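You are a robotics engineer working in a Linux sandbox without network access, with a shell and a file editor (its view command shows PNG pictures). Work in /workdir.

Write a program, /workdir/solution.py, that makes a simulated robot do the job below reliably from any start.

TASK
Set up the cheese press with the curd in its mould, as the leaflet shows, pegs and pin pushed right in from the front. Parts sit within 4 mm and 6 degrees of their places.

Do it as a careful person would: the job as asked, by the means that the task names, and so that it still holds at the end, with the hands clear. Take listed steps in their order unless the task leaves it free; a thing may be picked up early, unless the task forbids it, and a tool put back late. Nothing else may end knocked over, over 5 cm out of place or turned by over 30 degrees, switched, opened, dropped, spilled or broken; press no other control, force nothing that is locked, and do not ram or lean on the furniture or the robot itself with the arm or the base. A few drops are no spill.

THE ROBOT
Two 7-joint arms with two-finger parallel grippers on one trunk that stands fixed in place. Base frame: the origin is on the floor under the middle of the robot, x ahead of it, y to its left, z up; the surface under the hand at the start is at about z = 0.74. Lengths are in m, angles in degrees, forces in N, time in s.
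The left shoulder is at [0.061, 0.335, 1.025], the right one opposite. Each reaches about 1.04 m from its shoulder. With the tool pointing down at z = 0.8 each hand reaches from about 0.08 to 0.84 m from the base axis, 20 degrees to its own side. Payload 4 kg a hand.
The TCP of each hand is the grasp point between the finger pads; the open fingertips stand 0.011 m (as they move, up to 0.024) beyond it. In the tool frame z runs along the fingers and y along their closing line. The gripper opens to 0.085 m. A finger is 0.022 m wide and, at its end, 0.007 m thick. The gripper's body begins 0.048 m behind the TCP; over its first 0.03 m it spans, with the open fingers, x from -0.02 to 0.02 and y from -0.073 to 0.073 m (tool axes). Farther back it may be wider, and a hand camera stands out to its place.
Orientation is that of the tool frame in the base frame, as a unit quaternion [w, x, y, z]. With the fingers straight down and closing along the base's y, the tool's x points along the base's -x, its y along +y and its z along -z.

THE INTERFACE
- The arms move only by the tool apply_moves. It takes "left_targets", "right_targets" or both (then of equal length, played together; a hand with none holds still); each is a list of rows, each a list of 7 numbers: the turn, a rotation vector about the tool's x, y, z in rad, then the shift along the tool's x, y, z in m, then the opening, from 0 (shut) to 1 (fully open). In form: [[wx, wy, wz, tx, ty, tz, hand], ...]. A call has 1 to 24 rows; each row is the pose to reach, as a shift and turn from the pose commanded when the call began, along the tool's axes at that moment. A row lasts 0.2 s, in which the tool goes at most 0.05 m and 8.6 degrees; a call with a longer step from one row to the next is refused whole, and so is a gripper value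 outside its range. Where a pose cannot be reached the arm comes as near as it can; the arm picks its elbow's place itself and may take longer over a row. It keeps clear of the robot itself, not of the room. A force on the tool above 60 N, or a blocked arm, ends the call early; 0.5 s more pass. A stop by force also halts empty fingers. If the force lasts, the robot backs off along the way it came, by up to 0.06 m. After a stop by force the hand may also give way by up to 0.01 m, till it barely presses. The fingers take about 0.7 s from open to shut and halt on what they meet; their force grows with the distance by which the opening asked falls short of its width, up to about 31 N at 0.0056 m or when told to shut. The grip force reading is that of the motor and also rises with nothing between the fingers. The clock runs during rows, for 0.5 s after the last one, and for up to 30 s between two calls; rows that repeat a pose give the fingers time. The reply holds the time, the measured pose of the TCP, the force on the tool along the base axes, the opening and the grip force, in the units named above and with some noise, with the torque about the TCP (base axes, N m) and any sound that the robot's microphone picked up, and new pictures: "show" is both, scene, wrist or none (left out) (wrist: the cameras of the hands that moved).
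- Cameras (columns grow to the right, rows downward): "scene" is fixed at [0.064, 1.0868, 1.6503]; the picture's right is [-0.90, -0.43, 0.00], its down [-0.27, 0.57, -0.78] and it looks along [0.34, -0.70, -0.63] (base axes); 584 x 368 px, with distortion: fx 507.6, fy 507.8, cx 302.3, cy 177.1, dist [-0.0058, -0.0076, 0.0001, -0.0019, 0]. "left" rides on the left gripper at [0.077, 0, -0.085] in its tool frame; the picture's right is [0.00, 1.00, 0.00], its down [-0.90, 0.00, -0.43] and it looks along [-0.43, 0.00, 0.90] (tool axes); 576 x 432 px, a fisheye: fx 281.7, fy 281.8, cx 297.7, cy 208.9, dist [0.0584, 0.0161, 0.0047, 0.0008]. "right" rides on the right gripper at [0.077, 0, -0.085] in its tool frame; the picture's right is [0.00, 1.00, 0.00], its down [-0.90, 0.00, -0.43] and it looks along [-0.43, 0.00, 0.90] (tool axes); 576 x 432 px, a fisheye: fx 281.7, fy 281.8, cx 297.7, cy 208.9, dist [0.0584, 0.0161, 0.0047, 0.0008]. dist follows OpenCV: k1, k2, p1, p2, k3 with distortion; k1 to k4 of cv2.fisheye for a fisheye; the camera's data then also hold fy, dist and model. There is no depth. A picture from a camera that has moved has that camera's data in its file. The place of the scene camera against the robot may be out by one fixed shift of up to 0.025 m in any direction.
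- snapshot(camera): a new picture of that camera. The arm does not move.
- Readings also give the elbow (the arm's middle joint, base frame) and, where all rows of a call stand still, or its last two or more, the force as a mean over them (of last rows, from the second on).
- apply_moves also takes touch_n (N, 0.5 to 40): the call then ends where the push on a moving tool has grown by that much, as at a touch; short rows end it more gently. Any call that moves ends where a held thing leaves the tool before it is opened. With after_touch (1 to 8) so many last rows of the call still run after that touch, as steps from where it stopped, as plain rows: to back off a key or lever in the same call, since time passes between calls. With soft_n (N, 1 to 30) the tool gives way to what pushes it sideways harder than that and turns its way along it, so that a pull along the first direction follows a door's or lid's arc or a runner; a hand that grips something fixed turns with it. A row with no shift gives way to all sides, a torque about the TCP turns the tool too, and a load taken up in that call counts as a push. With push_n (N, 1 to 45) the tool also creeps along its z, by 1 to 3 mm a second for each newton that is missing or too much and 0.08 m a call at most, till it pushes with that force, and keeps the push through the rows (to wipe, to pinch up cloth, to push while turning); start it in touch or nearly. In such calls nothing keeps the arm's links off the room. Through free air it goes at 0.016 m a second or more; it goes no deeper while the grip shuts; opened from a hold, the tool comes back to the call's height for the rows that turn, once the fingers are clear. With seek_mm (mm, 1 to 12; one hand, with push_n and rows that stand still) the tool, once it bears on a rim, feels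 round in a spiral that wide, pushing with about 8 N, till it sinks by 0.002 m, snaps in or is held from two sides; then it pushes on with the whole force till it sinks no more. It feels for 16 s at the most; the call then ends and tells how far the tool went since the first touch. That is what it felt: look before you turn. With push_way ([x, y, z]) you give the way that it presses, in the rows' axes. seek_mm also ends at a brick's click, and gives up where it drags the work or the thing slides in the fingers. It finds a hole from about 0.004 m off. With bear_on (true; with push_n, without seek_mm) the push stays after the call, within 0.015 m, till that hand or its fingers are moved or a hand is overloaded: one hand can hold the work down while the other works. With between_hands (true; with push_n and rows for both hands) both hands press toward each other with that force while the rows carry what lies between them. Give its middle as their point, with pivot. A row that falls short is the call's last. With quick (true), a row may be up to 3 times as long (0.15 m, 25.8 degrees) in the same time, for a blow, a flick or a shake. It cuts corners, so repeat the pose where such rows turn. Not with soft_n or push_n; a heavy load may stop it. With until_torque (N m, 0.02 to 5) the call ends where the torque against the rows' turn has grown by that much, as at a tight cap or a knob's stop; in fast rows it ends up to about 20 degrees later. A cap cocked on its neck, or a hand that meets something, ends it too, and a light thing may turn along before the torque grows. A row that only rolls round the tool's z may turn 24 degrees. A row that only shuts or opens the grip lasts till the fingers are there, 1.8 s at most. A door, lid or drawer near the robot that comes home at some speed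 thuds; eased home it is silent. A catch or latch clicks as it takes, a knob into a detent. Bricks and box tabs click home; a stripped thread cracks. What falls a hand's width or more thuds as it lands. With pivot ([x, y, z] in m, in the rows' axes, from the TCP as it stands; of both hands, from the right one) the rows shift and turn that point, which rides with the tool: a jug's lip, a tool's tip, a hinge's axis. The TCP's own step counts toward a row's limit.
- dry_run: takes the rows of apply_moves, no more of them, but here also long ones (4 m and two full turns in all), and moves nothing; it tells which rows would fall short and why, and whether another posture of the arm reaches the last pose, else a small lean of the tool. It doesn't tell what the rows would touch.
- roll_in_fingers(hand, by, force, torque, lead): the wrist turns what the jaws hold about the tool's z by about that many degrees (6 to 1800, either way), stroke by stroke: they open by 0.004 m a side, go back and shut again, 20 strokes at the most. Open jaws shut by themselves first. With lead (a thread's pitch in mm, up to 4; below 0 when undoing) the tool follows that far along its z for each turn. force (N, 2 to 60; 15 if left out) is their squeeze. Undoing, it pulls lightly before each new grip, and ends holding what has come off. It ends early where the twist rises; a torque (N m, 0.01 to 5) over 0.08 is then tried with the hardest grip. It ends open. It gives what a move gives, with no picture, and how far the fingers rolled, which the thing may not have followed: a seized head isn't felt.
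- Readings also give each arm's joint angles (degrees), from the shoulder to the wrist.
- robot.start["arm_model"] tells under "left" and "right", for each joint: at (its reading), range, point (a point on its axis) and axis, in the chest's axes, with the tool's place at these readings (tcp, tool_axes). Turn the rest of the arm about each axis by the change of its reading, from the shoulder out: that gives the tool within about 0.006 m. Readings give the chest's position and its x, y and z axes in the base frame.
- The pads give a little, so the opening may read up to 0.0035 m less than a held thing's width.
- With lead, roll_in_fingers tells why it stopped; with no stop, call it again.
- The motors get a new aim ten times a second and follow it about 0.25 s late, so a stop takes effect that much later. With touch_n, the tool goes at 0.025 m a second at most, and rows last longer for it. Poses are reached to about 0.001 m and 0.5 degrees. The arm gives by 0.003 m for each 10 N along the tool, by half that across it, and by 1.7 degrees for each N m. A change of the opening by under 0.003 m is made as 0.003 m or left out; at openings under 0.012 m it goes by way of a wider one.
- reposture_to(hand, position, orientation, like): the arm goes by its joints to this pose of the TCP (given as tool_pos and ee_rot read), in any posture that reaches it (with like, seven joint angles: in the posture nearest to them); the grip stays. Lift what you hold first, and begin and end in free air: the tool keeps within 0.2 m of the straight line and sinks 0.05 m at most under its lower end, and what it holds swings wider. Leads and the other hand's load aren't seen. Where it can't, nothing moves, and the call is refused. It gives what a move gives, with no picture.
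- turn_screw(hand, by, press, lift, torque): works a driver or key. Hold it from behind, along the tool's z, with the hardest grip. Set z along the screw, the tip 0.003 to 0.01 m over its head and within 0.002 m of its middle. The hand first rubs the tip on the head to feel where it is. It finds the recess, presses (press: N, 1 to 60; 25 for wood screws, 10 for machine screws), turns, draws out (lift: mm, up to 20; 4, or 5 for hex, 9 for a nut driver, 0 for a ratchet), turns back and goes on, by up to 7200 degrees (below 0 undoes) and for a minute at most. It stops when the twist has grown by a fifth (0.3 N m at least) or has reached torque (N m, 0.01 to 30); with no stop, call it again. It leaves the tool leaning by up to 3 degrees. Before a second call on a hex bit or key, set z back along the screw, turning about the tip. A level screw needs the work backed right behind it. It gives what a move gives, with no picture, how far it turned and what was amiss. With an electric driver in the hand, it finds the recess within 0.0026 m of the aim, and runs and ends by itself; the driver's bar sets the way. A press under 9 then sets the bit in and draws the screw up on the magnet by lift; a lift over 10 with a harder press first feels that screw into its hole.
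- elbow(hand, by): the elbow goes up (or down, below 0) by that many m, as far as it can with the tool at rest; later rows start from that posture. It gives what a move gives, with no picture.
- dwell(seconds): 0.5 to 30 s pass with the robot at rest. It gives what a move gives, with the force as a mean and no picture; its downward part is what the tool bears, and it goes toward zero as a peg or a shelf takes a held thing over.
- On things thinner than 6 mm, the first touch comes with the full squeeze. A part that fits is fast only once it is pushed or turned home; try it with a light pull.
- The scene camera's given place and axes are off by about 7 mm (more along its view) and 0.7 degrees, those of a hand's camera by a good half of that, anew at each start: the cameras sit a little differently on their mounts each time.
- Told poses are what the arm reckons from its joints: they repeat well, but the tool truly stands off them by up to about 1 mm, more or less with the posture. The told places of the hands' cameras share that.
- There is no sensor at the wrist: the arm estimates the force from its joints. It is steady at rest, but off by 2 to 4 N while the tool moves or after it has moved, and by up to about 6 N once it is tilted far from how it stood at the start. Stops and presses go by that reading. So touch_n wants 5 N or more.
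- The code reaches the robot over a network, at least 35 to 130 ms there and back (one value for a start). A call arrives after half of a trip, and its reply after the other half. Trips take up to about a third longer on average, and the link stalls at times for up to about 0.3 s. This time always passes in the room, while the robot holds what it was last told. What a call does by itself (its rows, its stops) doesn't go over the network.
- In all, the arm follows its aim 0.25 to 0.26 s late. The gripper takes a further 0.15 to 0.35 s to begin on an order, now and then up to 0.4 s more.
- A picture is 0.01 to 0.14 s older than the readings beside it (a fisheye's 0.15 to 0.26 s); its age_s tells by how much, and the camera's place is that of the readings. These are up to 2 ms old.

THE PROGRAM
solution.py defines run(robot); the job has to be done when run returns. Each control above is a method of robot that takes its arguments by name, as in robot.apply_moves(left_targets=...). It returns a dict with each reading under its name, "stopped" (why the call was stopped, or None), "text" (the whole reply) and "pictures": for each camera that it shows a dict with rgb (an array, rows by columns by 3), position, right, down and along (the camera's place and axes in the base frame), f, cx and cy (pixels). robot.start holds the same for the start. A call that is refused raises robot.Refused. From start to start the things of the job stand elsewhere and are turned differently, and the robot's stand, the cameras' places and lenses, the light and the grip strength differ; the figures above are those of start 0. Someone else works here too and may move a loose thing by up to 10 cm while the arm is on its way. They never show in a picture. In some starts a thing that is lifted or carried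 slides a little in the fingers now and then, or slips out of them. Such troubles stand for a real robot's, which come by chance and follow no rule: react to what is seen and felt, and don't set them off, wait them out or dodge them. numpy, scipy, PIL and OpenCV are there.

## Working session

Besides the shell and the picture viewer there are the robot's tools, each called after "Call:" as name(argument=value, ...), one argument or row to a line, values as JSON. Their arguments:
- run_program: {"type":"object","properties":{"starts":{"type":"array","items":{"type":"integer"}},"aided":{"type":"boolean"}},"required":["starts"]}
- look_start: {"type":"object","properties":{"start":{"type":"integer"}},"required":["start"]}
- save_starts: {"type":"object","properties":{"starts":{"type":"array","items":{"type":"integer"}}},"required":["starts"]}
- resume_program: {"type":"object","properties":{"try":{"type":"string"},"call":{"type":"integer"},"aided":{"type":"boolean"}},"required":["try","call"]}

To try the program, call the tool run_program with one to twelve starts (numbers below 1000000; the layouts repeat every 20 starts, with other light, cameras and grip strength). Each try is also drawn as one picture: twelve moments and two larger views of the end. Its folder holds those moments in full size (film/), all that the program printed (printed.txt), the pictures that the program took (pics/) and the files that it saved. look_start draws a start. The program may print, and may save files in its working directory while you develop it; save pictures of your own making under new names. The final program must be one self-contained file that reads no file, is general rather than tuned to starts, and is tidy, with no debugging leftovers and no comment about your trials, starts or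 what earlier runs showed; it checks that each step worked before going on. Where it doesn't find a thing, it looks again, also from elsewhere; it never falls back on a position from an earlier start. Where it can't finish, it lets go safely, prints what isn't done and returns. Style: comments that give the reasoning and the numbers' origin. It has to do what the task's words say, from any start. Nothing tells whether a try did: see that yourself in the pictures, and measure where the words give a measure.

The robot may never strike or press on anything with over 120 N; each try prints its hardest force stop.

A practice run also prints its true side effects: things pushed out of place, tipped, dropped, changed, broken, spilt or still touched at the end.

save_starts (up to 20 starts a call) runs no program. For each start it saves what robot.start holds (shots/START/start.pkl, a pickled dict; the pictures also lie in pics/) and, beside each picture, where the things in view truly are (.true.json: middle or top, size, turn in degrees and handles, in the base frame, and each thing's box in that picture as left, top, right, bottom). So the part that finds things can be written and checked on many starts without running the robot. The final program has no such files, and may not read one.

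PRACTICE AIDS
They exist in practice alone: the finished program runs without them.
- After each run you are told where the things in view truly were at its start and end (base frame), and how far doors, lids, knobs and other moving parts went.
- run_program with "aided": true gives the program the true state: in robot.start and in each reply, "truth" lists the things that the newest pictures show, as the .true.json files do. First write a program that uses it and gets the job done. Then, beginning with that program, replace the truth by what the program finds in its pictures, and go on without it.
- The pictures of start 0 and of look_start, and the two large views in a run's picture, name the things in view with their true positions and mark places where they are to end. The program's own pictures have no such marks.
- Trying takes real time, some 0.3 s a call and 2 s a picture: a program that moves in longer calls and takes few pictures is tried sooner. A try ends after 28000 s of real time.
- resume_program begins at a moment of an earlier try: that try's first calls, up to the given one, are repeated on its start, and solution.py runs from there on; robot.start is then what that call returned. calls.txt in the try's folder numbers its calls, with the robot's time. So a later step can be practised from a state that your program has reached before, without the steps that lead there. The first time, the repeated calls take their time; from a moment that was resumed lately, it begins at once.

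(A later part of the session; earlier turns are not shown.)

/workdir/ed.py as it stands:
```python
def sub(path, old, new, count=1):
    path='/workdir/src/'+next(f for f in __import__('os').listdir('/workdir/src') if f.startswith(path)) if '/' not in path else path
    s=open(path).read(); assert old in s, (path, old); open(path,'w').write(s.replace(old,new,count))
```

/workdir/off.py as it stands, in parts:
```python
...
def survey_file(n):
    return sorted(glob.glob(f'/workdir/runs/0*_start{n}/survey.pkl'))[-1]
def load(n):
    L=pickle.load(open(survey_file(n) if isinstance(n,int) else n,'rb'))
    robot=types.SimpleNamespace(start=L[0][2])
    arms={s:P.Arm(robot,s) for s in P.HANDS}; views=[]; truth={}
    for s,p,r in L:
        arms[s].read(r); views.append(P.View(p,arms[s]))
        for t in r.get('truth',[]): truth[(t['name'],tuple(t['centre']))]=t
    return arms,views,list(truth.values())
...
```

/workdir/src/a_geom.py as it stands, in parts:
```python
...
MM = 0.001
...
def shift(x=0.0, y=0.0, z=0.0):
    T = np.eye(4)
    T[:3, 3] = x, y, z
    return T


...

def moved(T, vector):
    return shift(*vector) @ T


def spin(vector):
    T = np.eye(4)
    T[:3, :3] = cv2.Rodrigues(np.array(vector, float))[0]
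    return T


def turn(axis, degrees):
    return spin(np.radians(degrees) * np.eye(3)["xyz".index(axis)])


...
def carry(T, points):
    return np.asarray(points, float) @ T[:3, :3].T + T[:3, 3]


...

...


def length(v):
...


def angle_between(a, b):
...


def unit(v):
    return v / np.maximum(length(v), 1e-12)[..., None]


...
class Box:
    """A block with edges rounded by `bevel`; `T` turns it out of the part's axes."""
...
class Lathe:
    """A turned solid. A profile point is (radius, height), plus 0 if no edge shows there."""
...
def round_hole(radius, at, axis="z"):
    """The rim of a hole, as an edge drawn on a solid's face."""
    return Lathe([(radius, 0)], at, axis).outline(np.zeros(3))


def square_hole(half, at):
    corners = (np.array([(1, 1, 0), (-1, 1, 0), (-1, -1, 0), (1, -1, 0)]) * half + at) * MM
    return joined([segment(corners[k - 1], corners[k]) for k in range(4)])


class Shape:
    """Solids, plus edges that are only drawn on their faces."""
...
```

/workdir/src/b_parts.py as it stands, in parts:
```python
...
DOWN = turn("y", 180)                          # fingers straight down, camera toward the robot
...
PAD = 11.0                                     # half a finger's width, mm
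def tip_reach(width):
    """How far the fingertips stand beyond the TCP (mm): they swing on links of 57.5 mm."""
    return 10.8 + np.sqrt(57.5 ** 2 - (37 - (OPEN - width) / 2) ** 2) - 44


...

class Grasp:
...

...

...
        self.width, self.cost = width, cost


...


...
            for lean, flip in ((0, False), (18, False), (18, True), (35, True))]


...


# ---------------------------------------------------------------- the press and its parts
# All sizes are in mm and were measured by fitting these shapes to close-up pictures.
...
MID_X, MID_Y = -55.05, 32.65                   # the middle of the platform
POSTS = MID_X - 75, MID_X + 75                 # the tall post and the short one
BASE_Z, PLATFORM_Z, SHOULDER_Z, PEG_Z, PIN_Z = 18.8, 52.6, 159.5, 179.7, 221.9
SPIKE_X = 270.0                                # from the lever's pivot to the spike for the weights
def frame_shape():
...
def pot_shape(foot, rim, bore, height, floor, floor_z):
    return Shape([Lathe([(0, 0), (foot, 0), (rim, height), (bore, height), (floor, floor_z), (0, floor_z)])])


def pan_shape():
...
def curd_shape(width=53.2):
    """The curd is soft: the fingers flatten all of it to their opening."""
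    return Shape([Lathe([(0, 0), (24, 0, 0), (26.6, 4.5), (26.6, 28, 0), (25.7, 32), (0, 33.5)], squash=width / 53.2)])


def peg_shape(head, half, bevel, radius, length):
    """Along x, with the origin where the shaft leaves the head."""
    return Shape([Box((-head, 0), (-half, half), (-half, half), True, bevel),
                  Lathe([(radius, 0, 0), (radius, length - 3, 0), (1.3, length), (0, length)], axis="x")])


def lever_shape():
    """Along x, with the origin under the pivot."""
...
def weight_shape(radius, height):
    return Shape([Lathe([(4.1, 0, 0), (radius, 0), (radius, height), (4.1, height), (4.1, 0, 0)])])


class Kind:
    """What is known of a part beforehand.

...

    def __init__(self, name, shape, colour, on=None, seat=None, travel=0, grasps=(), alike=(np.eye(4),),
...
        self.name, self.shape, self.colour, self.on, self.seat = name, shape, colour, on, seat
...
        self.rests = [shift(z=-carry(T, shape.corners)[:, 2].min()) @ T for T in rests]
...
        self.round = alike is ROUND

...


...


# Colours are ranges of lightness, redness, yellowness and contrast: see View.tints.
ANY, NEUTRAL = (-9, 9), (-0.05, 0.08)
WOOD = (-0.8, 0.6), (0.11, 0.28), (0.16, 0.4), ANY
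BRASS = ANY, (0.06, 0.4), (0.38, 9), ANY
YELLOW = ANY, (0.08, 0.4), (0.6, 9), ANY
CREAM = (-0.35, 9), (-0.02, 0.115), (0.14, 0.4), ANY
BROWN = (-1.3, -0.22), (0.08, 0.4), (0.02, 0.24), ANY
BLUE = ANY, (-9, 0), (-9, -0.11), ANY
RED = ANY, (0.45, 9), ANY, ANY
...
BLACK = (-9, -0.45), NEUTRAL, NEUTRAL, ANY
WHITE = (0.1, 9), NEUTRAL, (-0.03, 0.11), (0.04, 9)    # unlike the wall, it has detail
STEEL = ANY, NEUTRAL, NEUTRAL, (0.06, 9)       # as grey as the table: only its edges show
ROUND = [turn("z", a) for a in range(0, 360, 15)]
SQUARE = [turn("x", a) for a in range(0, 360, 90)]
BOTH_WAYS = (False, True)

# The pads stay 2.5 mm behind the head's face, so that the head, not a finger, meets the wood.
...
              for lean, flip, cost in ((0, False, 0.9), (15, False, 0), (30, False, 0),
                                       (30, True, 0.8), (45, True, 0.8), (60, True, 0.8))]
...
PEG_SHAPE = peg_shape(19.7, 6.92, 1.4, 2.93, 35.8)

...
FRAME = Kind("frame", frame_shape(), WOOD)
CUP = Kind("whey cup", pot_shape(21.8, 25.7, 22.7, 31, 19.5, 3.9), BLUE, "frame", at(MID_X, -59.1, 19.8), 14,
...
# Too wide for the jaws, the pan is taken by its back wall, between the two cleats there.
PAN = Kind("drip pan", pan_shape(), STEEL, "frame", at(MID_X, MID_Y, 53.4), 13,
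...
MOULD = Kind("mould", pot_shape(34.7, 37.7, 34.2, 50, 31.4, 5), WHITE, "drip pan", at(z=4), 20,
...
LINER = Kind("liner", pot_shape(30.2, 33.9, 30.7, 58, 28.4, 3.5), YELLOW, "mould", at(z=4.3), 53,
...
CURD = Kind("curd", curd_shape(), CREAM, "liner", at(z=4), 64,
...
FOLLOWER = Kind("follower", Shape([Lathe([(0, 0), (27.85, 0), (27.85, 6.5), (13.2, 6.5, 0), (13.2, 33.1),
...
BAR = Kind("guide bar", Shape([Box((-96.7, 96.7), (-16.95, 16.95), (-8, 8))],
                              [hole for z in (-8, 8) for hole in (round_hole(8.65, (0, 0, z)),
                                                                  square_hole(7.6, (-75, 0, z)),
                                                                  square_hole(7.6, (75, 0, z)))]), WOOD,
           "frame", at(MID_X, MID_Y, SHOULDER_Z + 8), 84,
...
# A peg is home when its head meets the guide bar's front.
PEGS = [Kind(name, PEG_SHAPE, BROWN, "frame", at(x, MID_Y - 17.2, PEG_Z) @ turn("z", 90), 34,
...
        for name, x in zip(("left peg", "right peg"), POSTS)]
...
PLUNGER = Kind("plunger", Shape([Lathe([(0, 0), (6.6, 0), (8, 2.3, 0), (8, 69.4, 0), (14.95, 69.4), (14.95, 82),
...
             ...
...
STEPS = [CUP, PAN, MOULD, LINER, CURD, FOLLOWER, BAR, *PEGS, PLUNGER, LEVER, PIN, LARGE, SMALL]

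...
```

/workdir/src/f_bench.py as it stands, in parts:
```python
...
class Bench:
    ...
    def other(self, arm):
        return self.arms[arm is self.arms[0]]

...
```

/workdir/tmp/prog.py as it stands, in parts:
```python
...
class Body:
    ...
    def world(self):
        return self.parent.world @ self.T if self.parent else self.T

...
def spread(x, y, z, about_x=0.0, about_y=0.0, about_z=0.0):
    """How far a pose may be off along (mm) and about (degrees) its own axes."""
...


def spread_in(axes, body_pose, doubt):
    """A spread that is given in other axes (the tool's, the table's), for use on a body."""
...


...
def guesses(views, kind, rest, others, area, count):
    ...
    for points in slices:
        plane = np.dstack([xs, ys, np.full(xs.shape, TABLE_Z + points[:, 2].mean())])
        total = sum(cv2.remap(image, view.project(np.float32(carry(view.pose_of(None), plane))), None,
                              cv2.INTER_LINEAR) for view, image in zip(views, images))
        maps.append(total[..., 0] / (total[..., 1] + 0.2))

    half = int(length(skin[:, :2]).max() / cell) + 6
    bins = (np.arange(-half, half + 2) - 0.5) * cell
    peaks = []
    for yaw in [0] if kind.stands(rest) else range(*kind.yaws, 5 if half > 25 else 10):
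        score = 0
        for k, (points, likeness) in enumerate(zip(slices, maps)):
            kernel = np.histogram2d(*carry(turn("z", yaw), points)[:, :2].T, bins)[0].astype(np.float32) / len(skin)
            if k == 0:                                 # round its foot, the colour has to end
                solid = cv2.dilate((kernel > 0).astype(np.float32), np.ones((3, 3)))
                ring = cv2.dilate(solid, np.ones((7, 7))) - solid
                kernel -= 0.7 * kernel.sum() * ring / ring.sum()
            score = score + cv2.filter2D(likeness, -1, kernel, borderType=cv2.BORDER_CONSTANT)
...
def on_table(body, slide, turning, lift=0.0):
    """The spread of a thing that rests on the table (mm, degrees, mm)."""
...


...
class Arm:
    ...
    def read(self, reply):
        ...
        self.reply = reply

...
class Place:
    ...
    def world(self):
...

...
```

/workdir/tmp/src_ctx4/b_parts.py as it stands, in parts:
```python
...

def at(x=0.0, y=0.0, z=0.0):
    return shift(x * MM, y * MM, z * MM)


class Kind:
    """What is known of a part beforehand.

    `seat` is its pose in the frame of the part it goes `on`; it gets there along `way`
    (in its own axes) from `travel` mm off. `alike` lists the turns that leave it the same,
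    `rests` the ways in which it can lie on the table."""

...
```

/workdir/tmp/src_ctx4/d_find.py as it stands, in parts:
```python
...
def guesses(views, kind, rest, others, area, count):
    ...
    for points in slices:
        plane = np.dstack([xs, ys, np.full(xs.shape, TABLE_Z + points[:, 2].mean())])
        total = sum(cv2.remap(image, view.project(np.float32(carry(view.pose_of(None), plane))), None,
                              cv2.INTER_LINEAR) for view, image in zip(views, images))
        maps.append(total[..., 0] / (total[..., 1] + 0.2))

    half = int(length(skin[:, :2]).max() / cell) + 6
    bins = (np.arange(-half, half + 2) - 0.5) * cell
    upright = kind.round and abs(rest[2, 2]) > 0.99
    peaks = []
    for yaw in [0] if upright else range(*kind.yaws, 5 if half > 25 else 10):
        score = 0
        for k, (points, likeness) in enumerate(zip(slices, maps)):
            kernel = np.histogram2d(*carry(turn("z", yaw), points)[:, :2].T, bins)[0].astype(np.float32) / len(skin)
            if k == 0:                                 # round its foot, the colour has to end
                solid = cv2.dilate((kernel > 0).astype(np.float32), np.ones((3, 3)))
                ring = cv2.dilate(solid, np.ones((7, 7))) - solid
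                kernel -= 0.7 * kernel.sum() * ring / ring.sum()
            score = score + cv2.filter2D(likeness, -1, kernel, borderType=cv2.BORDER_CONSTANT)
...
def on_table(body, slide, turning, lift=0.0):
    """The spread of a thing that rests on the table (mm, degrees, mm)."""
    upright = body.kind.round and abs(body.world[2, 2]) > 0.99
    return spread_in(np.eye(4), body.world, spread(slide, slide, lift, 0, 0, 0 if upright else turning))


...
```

```bash
cd /workdir && ls tmp/src_ctx4 >/dev/null && diff -rq src tmp/src_ctx4; cat > tmp/e1.py <<'EOF'
from ed import sub
# ---- geometry
sub('a', '''def angle_between(a, b):
    return np.degrees(np.arctan2(length(np.cross(a, b)), np.dot(a, b)))


def length(v):
    return np.sqrt(np.einsum("...i,...i", v, v))
''', '''def dot(a, b):
    return np.einsum("...i,...i", a, b)


def length(v):
    return np.sqrt(dot(v, v))


def angle_between(a, b):
    return np.degrees(np.arccos(np.clip(dot(unit(a), unit(b)), -1, 1)))
''')
sub('a', '''def spin(vector):''', '''def at(x=0.0, y=0.0, z=0.0):
    """A shift in mm."""
    return shift(x * MM, y * MM, z * MM)


def moved(T, vector):
    return shift(*vector) @ T


def spin(vector):''')
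sub('f', '''def moved(T, vector):
    return shift(*vector) @ T


''', '')
s=open('/workdir/src/b_parts.py').read()
a=s.index('class Grasp:'); b=s.index('# ---------------------------------------------------------------- the press and its parts')
s=s[:a]+'''class Grasp:
    """The hand's pose in a part's frame (or in `base`), closing along its y.

    The point (x, z) lies on the pads' middle line, `depth` from their tips (all in mm). With
    `lean` the wrist moves toward -x; the camera is on the -x side, or with `flip` on the +x side."""

    def __init__(self, width, x, z, lean=0, flip=False, depth=0, base=np.eye(4), cost=0.0):
        self.T = base @ at(x, 0, z) @ turn("y", -lean) @ turn("z", 180 * flip) @ DOWN @ at(z=depth - tip_reach(width))
        self.width, self.cost = width, cost


def top_grasp(width, x, z, lean=0, flip=False, base=np.eye(4), cost=0.0):
    """A grasp from above, with the fingertips' lowest corners at the height z."""
    return Grasp(width, x, z + PAD * abs(np.sin(np.radians(lean))), lean, flip, 0, base, cost + abs(lean) / 25)


def round_grasps(width, z):
    """Across an upright round part. A leaning pad is moved on, so that its low corner stays near the part."""
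    return [top_grasp(width, 5 if lean else 0, z, lean, flip)
            for lean, flip in ((0, False), (18, False), (18, True), (35, True))]


def slanted_grasps(width, z, depth, leans=(45, 135), x=0):
    """Grasps that serve both while a part stands and while it lies, to turn it from one to the other."""
    return [Grasp(width, x, z, lean, flip, depth, cost=2.5) for lean in leans for flip in (False, True)]


'''+s[b:]
a=s.index('def at(x=0.0'); b=s.index('# Colours are ranges')
s=s[:a]+'''class Kind:
    """What is known of a part beforehand.

    `seat` is its pose in the frame of the part it goes `on`; it gets there along `way` (in its
    own axes) from `travel` mm off. `alike` lists the turns that leave it the same, `rests` the ways
    in which it can lie on the table, the usual one first. At its seat the fingertips have to stay
    `rim` mm behind its origin. It is pushed up to `push` mm past its seat, to be sure that it is home."""

    def __init__(self, name, shape, colour, on=None, seat=None, travel=0, grasps=(), alike=(np.eye(4),),
                 rests=(np.eye(4),), way=(0, 0, -1), rim=1.5, push=1.5, yaws=(0, 360)):
        self.name, self.shape, self.colour, self.on, self.seat = name, shape, colour, on, seat
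        self.travel, self.grasps, self.alike, self.way = travel, grasps, np.array(alike), np.array(way, float)
        self.rests = [shift(z=-carry(T, shape.corners)[:, 2].min()) @ T for T in rests]
        self.rim, self.push, self.yaws = rim, push, yaws
        self.round = alike is ROUND

    def stands(self, T):
        """Whether a round part has its axis upright, so that its yaw means nothing."""
        return self.round and abs(T[2, 2]) > 0.99


def tipped(*angles):
    return [turn("y", a) for a in angles]


'''+s[b:]
a=s.index("# The pads stay 2.5 mm behind"); b=s.index('STEPS = [')
s=s[:a]+'''# The pads stay 2.5 mm behind the head's face, so that the head, not a finger, meets the wood.
PEG_GRASPS = [top_grasp(14, -2.5 - PAD * np.cos(np.radians(lean)), -5, lean, flip, cost=cost)
              for lean, flip, cost in ((0, False, 0.9), (15, False, 0), (30, False, 0),
                                       (30, True, 0.8), (45, True, 0.8), (60, True, 0.8))]
PEG_GRASPS += slanted_grasps(14, 3, 0, [-45], x=-10)
PEG_SHAPE = peg_shape(19.7, 6.92, 1.4, 2.93, 35.8)

# A part that has been dropped may lie on its side, tipped by 90 degrees less its taper, or upside down.
FRAME = Kind("frame", frame_shape(), WOOD)
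CUP = Kind("whey cup", pot_shape(21.8, 25.7, 22.7, 31, 19.5, 3.9), BLUE, "frame", at(MID_X, -59.1, 19.8), 14,
           round_grasps(51.5, 11) + slanted_grasps(50, 17, 8), ROUND, tipped(0, 82.8, 180), rim=6.5)
# Too wide for the jaws, the pan is taken by its back wall, between the two cleats there.
PAN = Kind("drip pan", pan_shape(), STEEL, "frame", at(MID_X, MID_Y, 53.4), 13,
           [top_grasp(3, 0, 5, lean, flip, at(y=47.4)) for lean in (0, -18, 18) for flip in BOTH_WAYS])
MOULD = Kind("mould", pot_shape(34.7, 37.7, 34.2, 50, 31.4, 5), WHITE, "drip pan", at(z=4), 20,
             round_grasps(75.5, 30) + slanted_grasps(74, 25, 8), ROUND, tipped(0, 86.6, 180), rim=14)
# The fingers fit neither between liner and mould nor between curd and liner: they stop above the
# rim, and the part sinks the rest of the way.
LINER = Kind("liner", pot_shape(30.2, 33.9, 30.7, 58, 28.4, 3.5), YELLOW, "mould", at(z=4.3), 53,
             round_grasps(68, 44) + slanted_grasps(66, 29, 8), ROUND, tipped(0, 86.4, 180), rim=47.7)
CURD = Kind("curd", curd_shape(), CREAM, "liner", at(z=4), 64,
            round_grasps(53, 9) + slanted_grasps(53, 19, 10, [45]), ROUND, tipped(0, 90), rim=57)
FOLLOWER = Kind("follower", Shape([Lathe([(0, 0), (27.85, 0), (27.85, 6.5), (13.2, 6.5, 0), (13.2, 33.1),
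                                          (11.1, 33.1), (8.65, 28.7), (0, 28.7)])]), RED, "liner", at(z=38.2), 28,
                round_grasps(26, 16) + slanted_grasps(26, 24, 3, [60]) + slanted_grasps(55.5, 3, 8, [150]),
                ROUND, tipped(0, 118.8, 180), rim=12, push=0.5)
BAR = Kind("guide bar", Shape([Box((-96.7, 96.7), (-16.95, 16.95), (-8, 8))],
                              [hole for z in (-8, 8) for hole in (round_hole(8.65, (0, 0, z)),
                                                                  square_hole(7.6, (-75, 0, z)),
                                                                  square_hole(7.6, (75, 0, z)))]), WOOD,
           "frame", at(MID_X, MID_Y, SHOULDER_Z + 8), 84,
           [top_grasp(34, 0, -5.5, lean) for lean in (0, -18, 18, -35)],
           [turn("z", a) @ turn("x", b) for a in (0, 180) for b in (0, 180)], rim=-20)
# A peg is home when its head meets the guide bar's front.
PEGS = [Kind(name, PEG_SHAPE, BROWN, "frame", at(x, MID_Y - 17.2, PEG_Z) @ turn("z", 90), 34,
             PEG_GRASPS, SQUARE, tipped(0, -90), way=(1, 0, 0), rim=0.5)
        for name, x in zip(("left peg", "right peg"), POSTS)]
# It stands on its head. Taken by the shaft it is laid down, and then taken up by the head.
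PLUNGER = Kind("plunger", Shape([Lathe([(0, 0), (6.6, 0), (8, 2.3, 0), (8, 69.4, 0), (14.95, 69.4), (14.95, 82),
                                        (0, 82)])]), WOOD, "guide bar", at(z=-38), 53,
               slanted_grasps(16, 45, 4, (125, 135, 145)) + slanted_grasps(30, 76, 7, (35, 45, 55)),
               ROUND, tipped(180, 84.2))
LEVER = Kind("lever", lever_shape(), WOOD, "frame", at(POSTS[0], MID_Y, PIN_Z - 9.7), 30,
             [top_grasp(15, 110, 3, lean, flip, cost=1.5 * flip) for lean in (0, -18, 18, -35) for flip in BOTH_WAYS],
             rim=-20, push=0)
PIN = Kind("pivot pin", peg_shape(20.1, 6.8, 1.0, 2.35, 38.5), BRASS, "frame",
           at(POSTS[0], MID_Y - 13.9, PIN_Z) @ turn("z", 90), 46, PEG_GRASPS, SQUARE, tipped(0, -90),
           way=(1, 0, 0), rim=0.5)
# The weights are let go just above their seats, since a push there would tip the press.
LARGE = Kind("large weight", weight_shape(23.6, 15.5), BLACK, "lever", at(SPIKE_X, 0, 22.3), 48,
             round_grasps(47.5, 2.5), ROUND, push=-1)
SMALL = Kind("small weight", weight_shape(16.6, 13.5), BRASS, "lever", at(SPIKE_X, 0, 38.3), 32,
             round_grasps(33.5, 2.5), ROUND, push=-1)
'''+s[b:]
open('/workdir/src/b_parts.py','w').write(s)
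sub('d', '''    upright = kind.round and abs(rest[2, 2]) > 0.99
    peaks = []
    for yaw in [0] if upright else range''', '''    peaks = []
    for yaw in [0] if kind.stands(rest) else range''')
sub('d', '''    upright = body.kind.round and abs(body.world[2, 2]) > 0.99
    return spread_in(np.eye(4), body.world, spread(slide, slide, lift, 0, 0, 0 if upright else turning))''',
'''    turning = 0 if body.kind.stands(body.world) else turning
    return spread_in(np.eye(4), body.world, spread(slide, slide, lift, 0, 0, turning))''')
EOF
PYTHONPATH=$PYTHONPATH:/workdir python3 tmp/e1.py && python3 - <<'EOF'
import pickle,glob
for r in ('020_start0','029_start0','031_start1','031_start5'):
    D=pickle.load(open(f'/workdir/runs/{r}/log.pkl','rb'))
    print(r,D['start']['left_joint angles'],D['start']['right_joint angles'])
    for s in ('left','right'):
        p=[e['reply'][s+'_joint angles'] for e in D['log'] if abs(abs(e['reply'][s+'_tool_pos'][1])-0.52)<0.005 and abs(e['reply'][s+'_tool_pos'][2]-1.12)<0.005]
        print('  ',s,p[0],p[-1])
EOF
cat > /tmp/j.py <<'EOF'
from off import *
for n in range(20):
    L=pickle.load(open(survey_file(n),'rb')); r=L[0][2]
    print(n,r['left_joint angles'],r['right_joint angles'],r['left_tool_pos'],r['right_tool_pos'])
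EOF
PYTHONPATH=$PYTHONPATH:/workdir python3 /tmp/j.py
```

```text
020_start0 [10.5, 20.4, -27.9, 77.4, 9.4, 84.5, 142.2] [-9.0, 17.5, -45.7, 81.4, 12.5, 86.3, 143.8]
   left [-22.2, 5.5, 11.8, 87.1, -1.2, 87.6, 34.1] [-10.7, 5.1, 24.9, 88.1, -2.4, 87.1, 35.4]
   right [-21.2, 5.2, 12.7, 87.5, -1.0, 87.4, 33.7] [-23.0, 5.3, 10.5, 87.4, -0.8, 87.4, 33.7]
029_start0 [19.3, 35.4, -17.0, 82.8, 10.5, 63.5, 96.1] [-23.0, 5.3, 10.5, 87.4, -0.8, 87.4, 33.7]
   left [-15.3, 5.3, 19.7, 87.5, -2.0, 87.7, 34.8] [-15.3, 5.3, 19.7, 87.5, -2.0, 87.7, 34.8]
   right [-23.0, 5.3, 10.5, 87.4, -0.8, 87.4, 33.7] [-15.2, 5.6, 19.6, 87.2, -1.9, 87.5, 34.8]
031_start1 [10.8, 20.1, -27.6, 75.8, 9.2, 86.2, 142.4] [-36.8, 32.8, -75.3, 86.8, 31.7, 84.9, 141.0]
   left [-21.9, 5.2, 11.9, 87.4, -1.1, 87.3, 33.9] [-21.9, 5.2, 11.9, 87.4, -1.1, 87.3, 33.8]
   right [-40.0, 5.8, -8.5, 86.9, 0.9, 87.4, 31.4] [-40.0, 5.8, -8.4, 86.9, 0.9, 87.4, 31.4]
031_start5 [-3.0, 11.4, -28.6, 89.9, 5.5, 80.1, 153.9] [-32.1, 21.3, -72.6, 88.7, 20.3, 84.8, 138.8]
   left [-27.2, 5.4, 6.1, 87.2, -0.7, 87.3, 33.5] [-15.0, 5.5, 19.8, 87.2, -1.9, 87.9, 34.9]
   right [-36.3, 5.9, -4.2, 86.6, 0.5, 87.7, 32.0] [-37.6, 5.6, -6.0, 87.0, 0.7, 87.4, 31.3]
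0 [10.5, 20.4, -27.9, 77.4, 9.4, 84.5, 142.2] [-9.0, 17.5, -45.7, 81.4, 12.5, 86.3, 143.8] [0.4456, 0.1123, 1.0815] [0.429, -0.1659, 1.0994]
1 [10.8, 20.1, -27.6, 75.8, 9.2, 86.2, 142.4] [-36.8, 32.8, -75.3, 86.8, 31.7, 84.9, 141.0] [0.4454, 0.113, 1.0915] [0.4715, -0.2696, 1.0479]
2 [20.1, 23.0, -19.3, 76.3, 7.5, 81.9, 141.1] [-40.9, 27.8, -76.0, 80.4, 27.0, 92.1, 147.7] [0.4531, 0.0786, 1.0599] [0.46, -0.2896, 1.1048]
3 [-32.4, 34.1, -73.5, 85.0, 32.6, 85.0, 138.8] [-18.5, 32.6, -56.3, 84.7, 27.4, 77.3, 140.5] [0.482, 0.2514, 1.0435] [0.5016, -0.2076, 1.0061]
4 [19.9, 22.2, -19.6, 69.0, 7.2, 89.9, 141.9] [29.4, 29.2, 63.5, 84.8, -26.1, 82.0, -145.1] [0.4526, 0.082, 1.1065] [0.5066, -0.407, 1.0336]
5 [-3.0, 11.4, -28.6, 89.9, 5.5, 80.1, 153.9] [-32.1, 21.3, -72.6, 88.7, 20.3, 84.8, 138.8] [0.4154, 0.198, 1.0751] [0.4115, -0.2046, 1.0841]
6 [-1.1, 28.3, -32.5, 79.0, 15.2, 77.0, 148.4] [-10.0, 17.2, -46.2, 82.3, 12.4, 85.7, 144.2] [0.5144, 0.1742, 1.0187] [0.4273, -0.1692, 1.096]
7 [-16.8, 24.8, -46.3, 79.7, 17.8, 82.9, 150.9] [-1.3, 20.8, -41.2, 82.9, 13.7, 81.3, 140.1] [0.4926, 0.2296, 1.0624] [0.4393, -0.1352, 1.0643]
8 [12.3, 19.4, -24.1, 78.0, 7.8, 84.3, 144.0] [-30.5, 33.2, -68.8, 87.4, 31.2, 80.7, 140.0] [0.4446, 0.1176, 1.0826] [0.484, -0.2476, 1.024]
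9 [6.1, 18.8, -30.1, 81.3, 9.3, 82.4, 143.9] [-25.0, 32.5, -62.1, 86.9, 29.1, 78.1, 140.6] [0.4401, 0.1329, 1.0742] [0.4919, -0.2314, 1.0113]
10 [-0.7, 27.3, -32.0, 75.1, 14.2, 81.5, 149.4] [-27.9, 30.2, -61.4, 88.6, 27.1, 77.2, 143.8] [0.5149, 0.1746, 1.0458] [0.4841, -0.2481, 1.0152]
11 [-10.6, 27.2, -40.5, 83.6, 17.9, 75.7, 148.7] [0.4, 20.7, -37.9, 86.0, 12.8, 77.6, 140.8] [0.5022, 0.208, 1.0156] [0.4393, -0.1357, 1.0442]
12 [3.2, 28.2, -26.9, 78.0, 12.7, 76.7, 149.7] [-41.1, 33.7, -81.4, 86.2, 33.3, 88.5, 140.4] [0.5177, 0.1654, 1.0166] [0.4632, -0.283, 1.0639]
13 [45.3, 23.0, -2.5, 83.8, 1.0, 73.2, 132.0] [42.4, 27.8, 83.7, 94.4, -27.8, 83.2, -135.8] [0.376, -0.011, 1.012] [0.4447, -0.415, 1.0444]
14 [23.4, 24.1, -14.9, 79.4, 6.2, 77.3, 141.5] [-29.6, 30.5, -63.5, 88.8, 27.7, 78.1, 143.4] [0.4546, 0.0715, 1.0319] [0.4804, -0.2525, 1.0183]
15 [15.8, 22.0, -22.8, 79.2, 8.5, 80.5, 141.5] [-34.9, 32.7, -71.9, 88.7, 31.4, 81.4, 140.9] [0.4501, 0.0953, 1.0552] [0.4753, -0.2647, 1.0288]
16 [-2.2, 18.8, -40.3, 79.8, 12.1, 85.7, 142.4] [-42.2, 29.3, -78.6, 82.1, 28.6, 91.3, 146.0] [0.4363, 0.1461, 1.0931] [0.4592, -0.2911, 1.0961]
17 [7.6, 23.6, -34.1, 82.6, 13.3, 77.8, 137.7] [27.5, 31.9, 53.3, 82.3, -25.7, 78.4, -153.2] [0.448, 0.1032, 1.0371] [0.5429, -0.3638, 1.0042]
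18 [14.8, 35.8, -26.0, 64.0, 14.9, 83.3, 141.8] [118.1, -33.6, 81.1, 91.1, 33.3, 93.9, 143.9] [0.5382, 0.075, 1.0231] [0.4273, -0.3359, 1.0948]
19 [-0.7, 11.7, -27.7, 83.1, 5.3, 86.6, 153.2] [-18.6, 30.4, -53.4, 84.7, 24.6, 77.2, 143.5] [0.4183, 0.1897, 1.1094] [0.4985, -0.2162, 1.0137]
```

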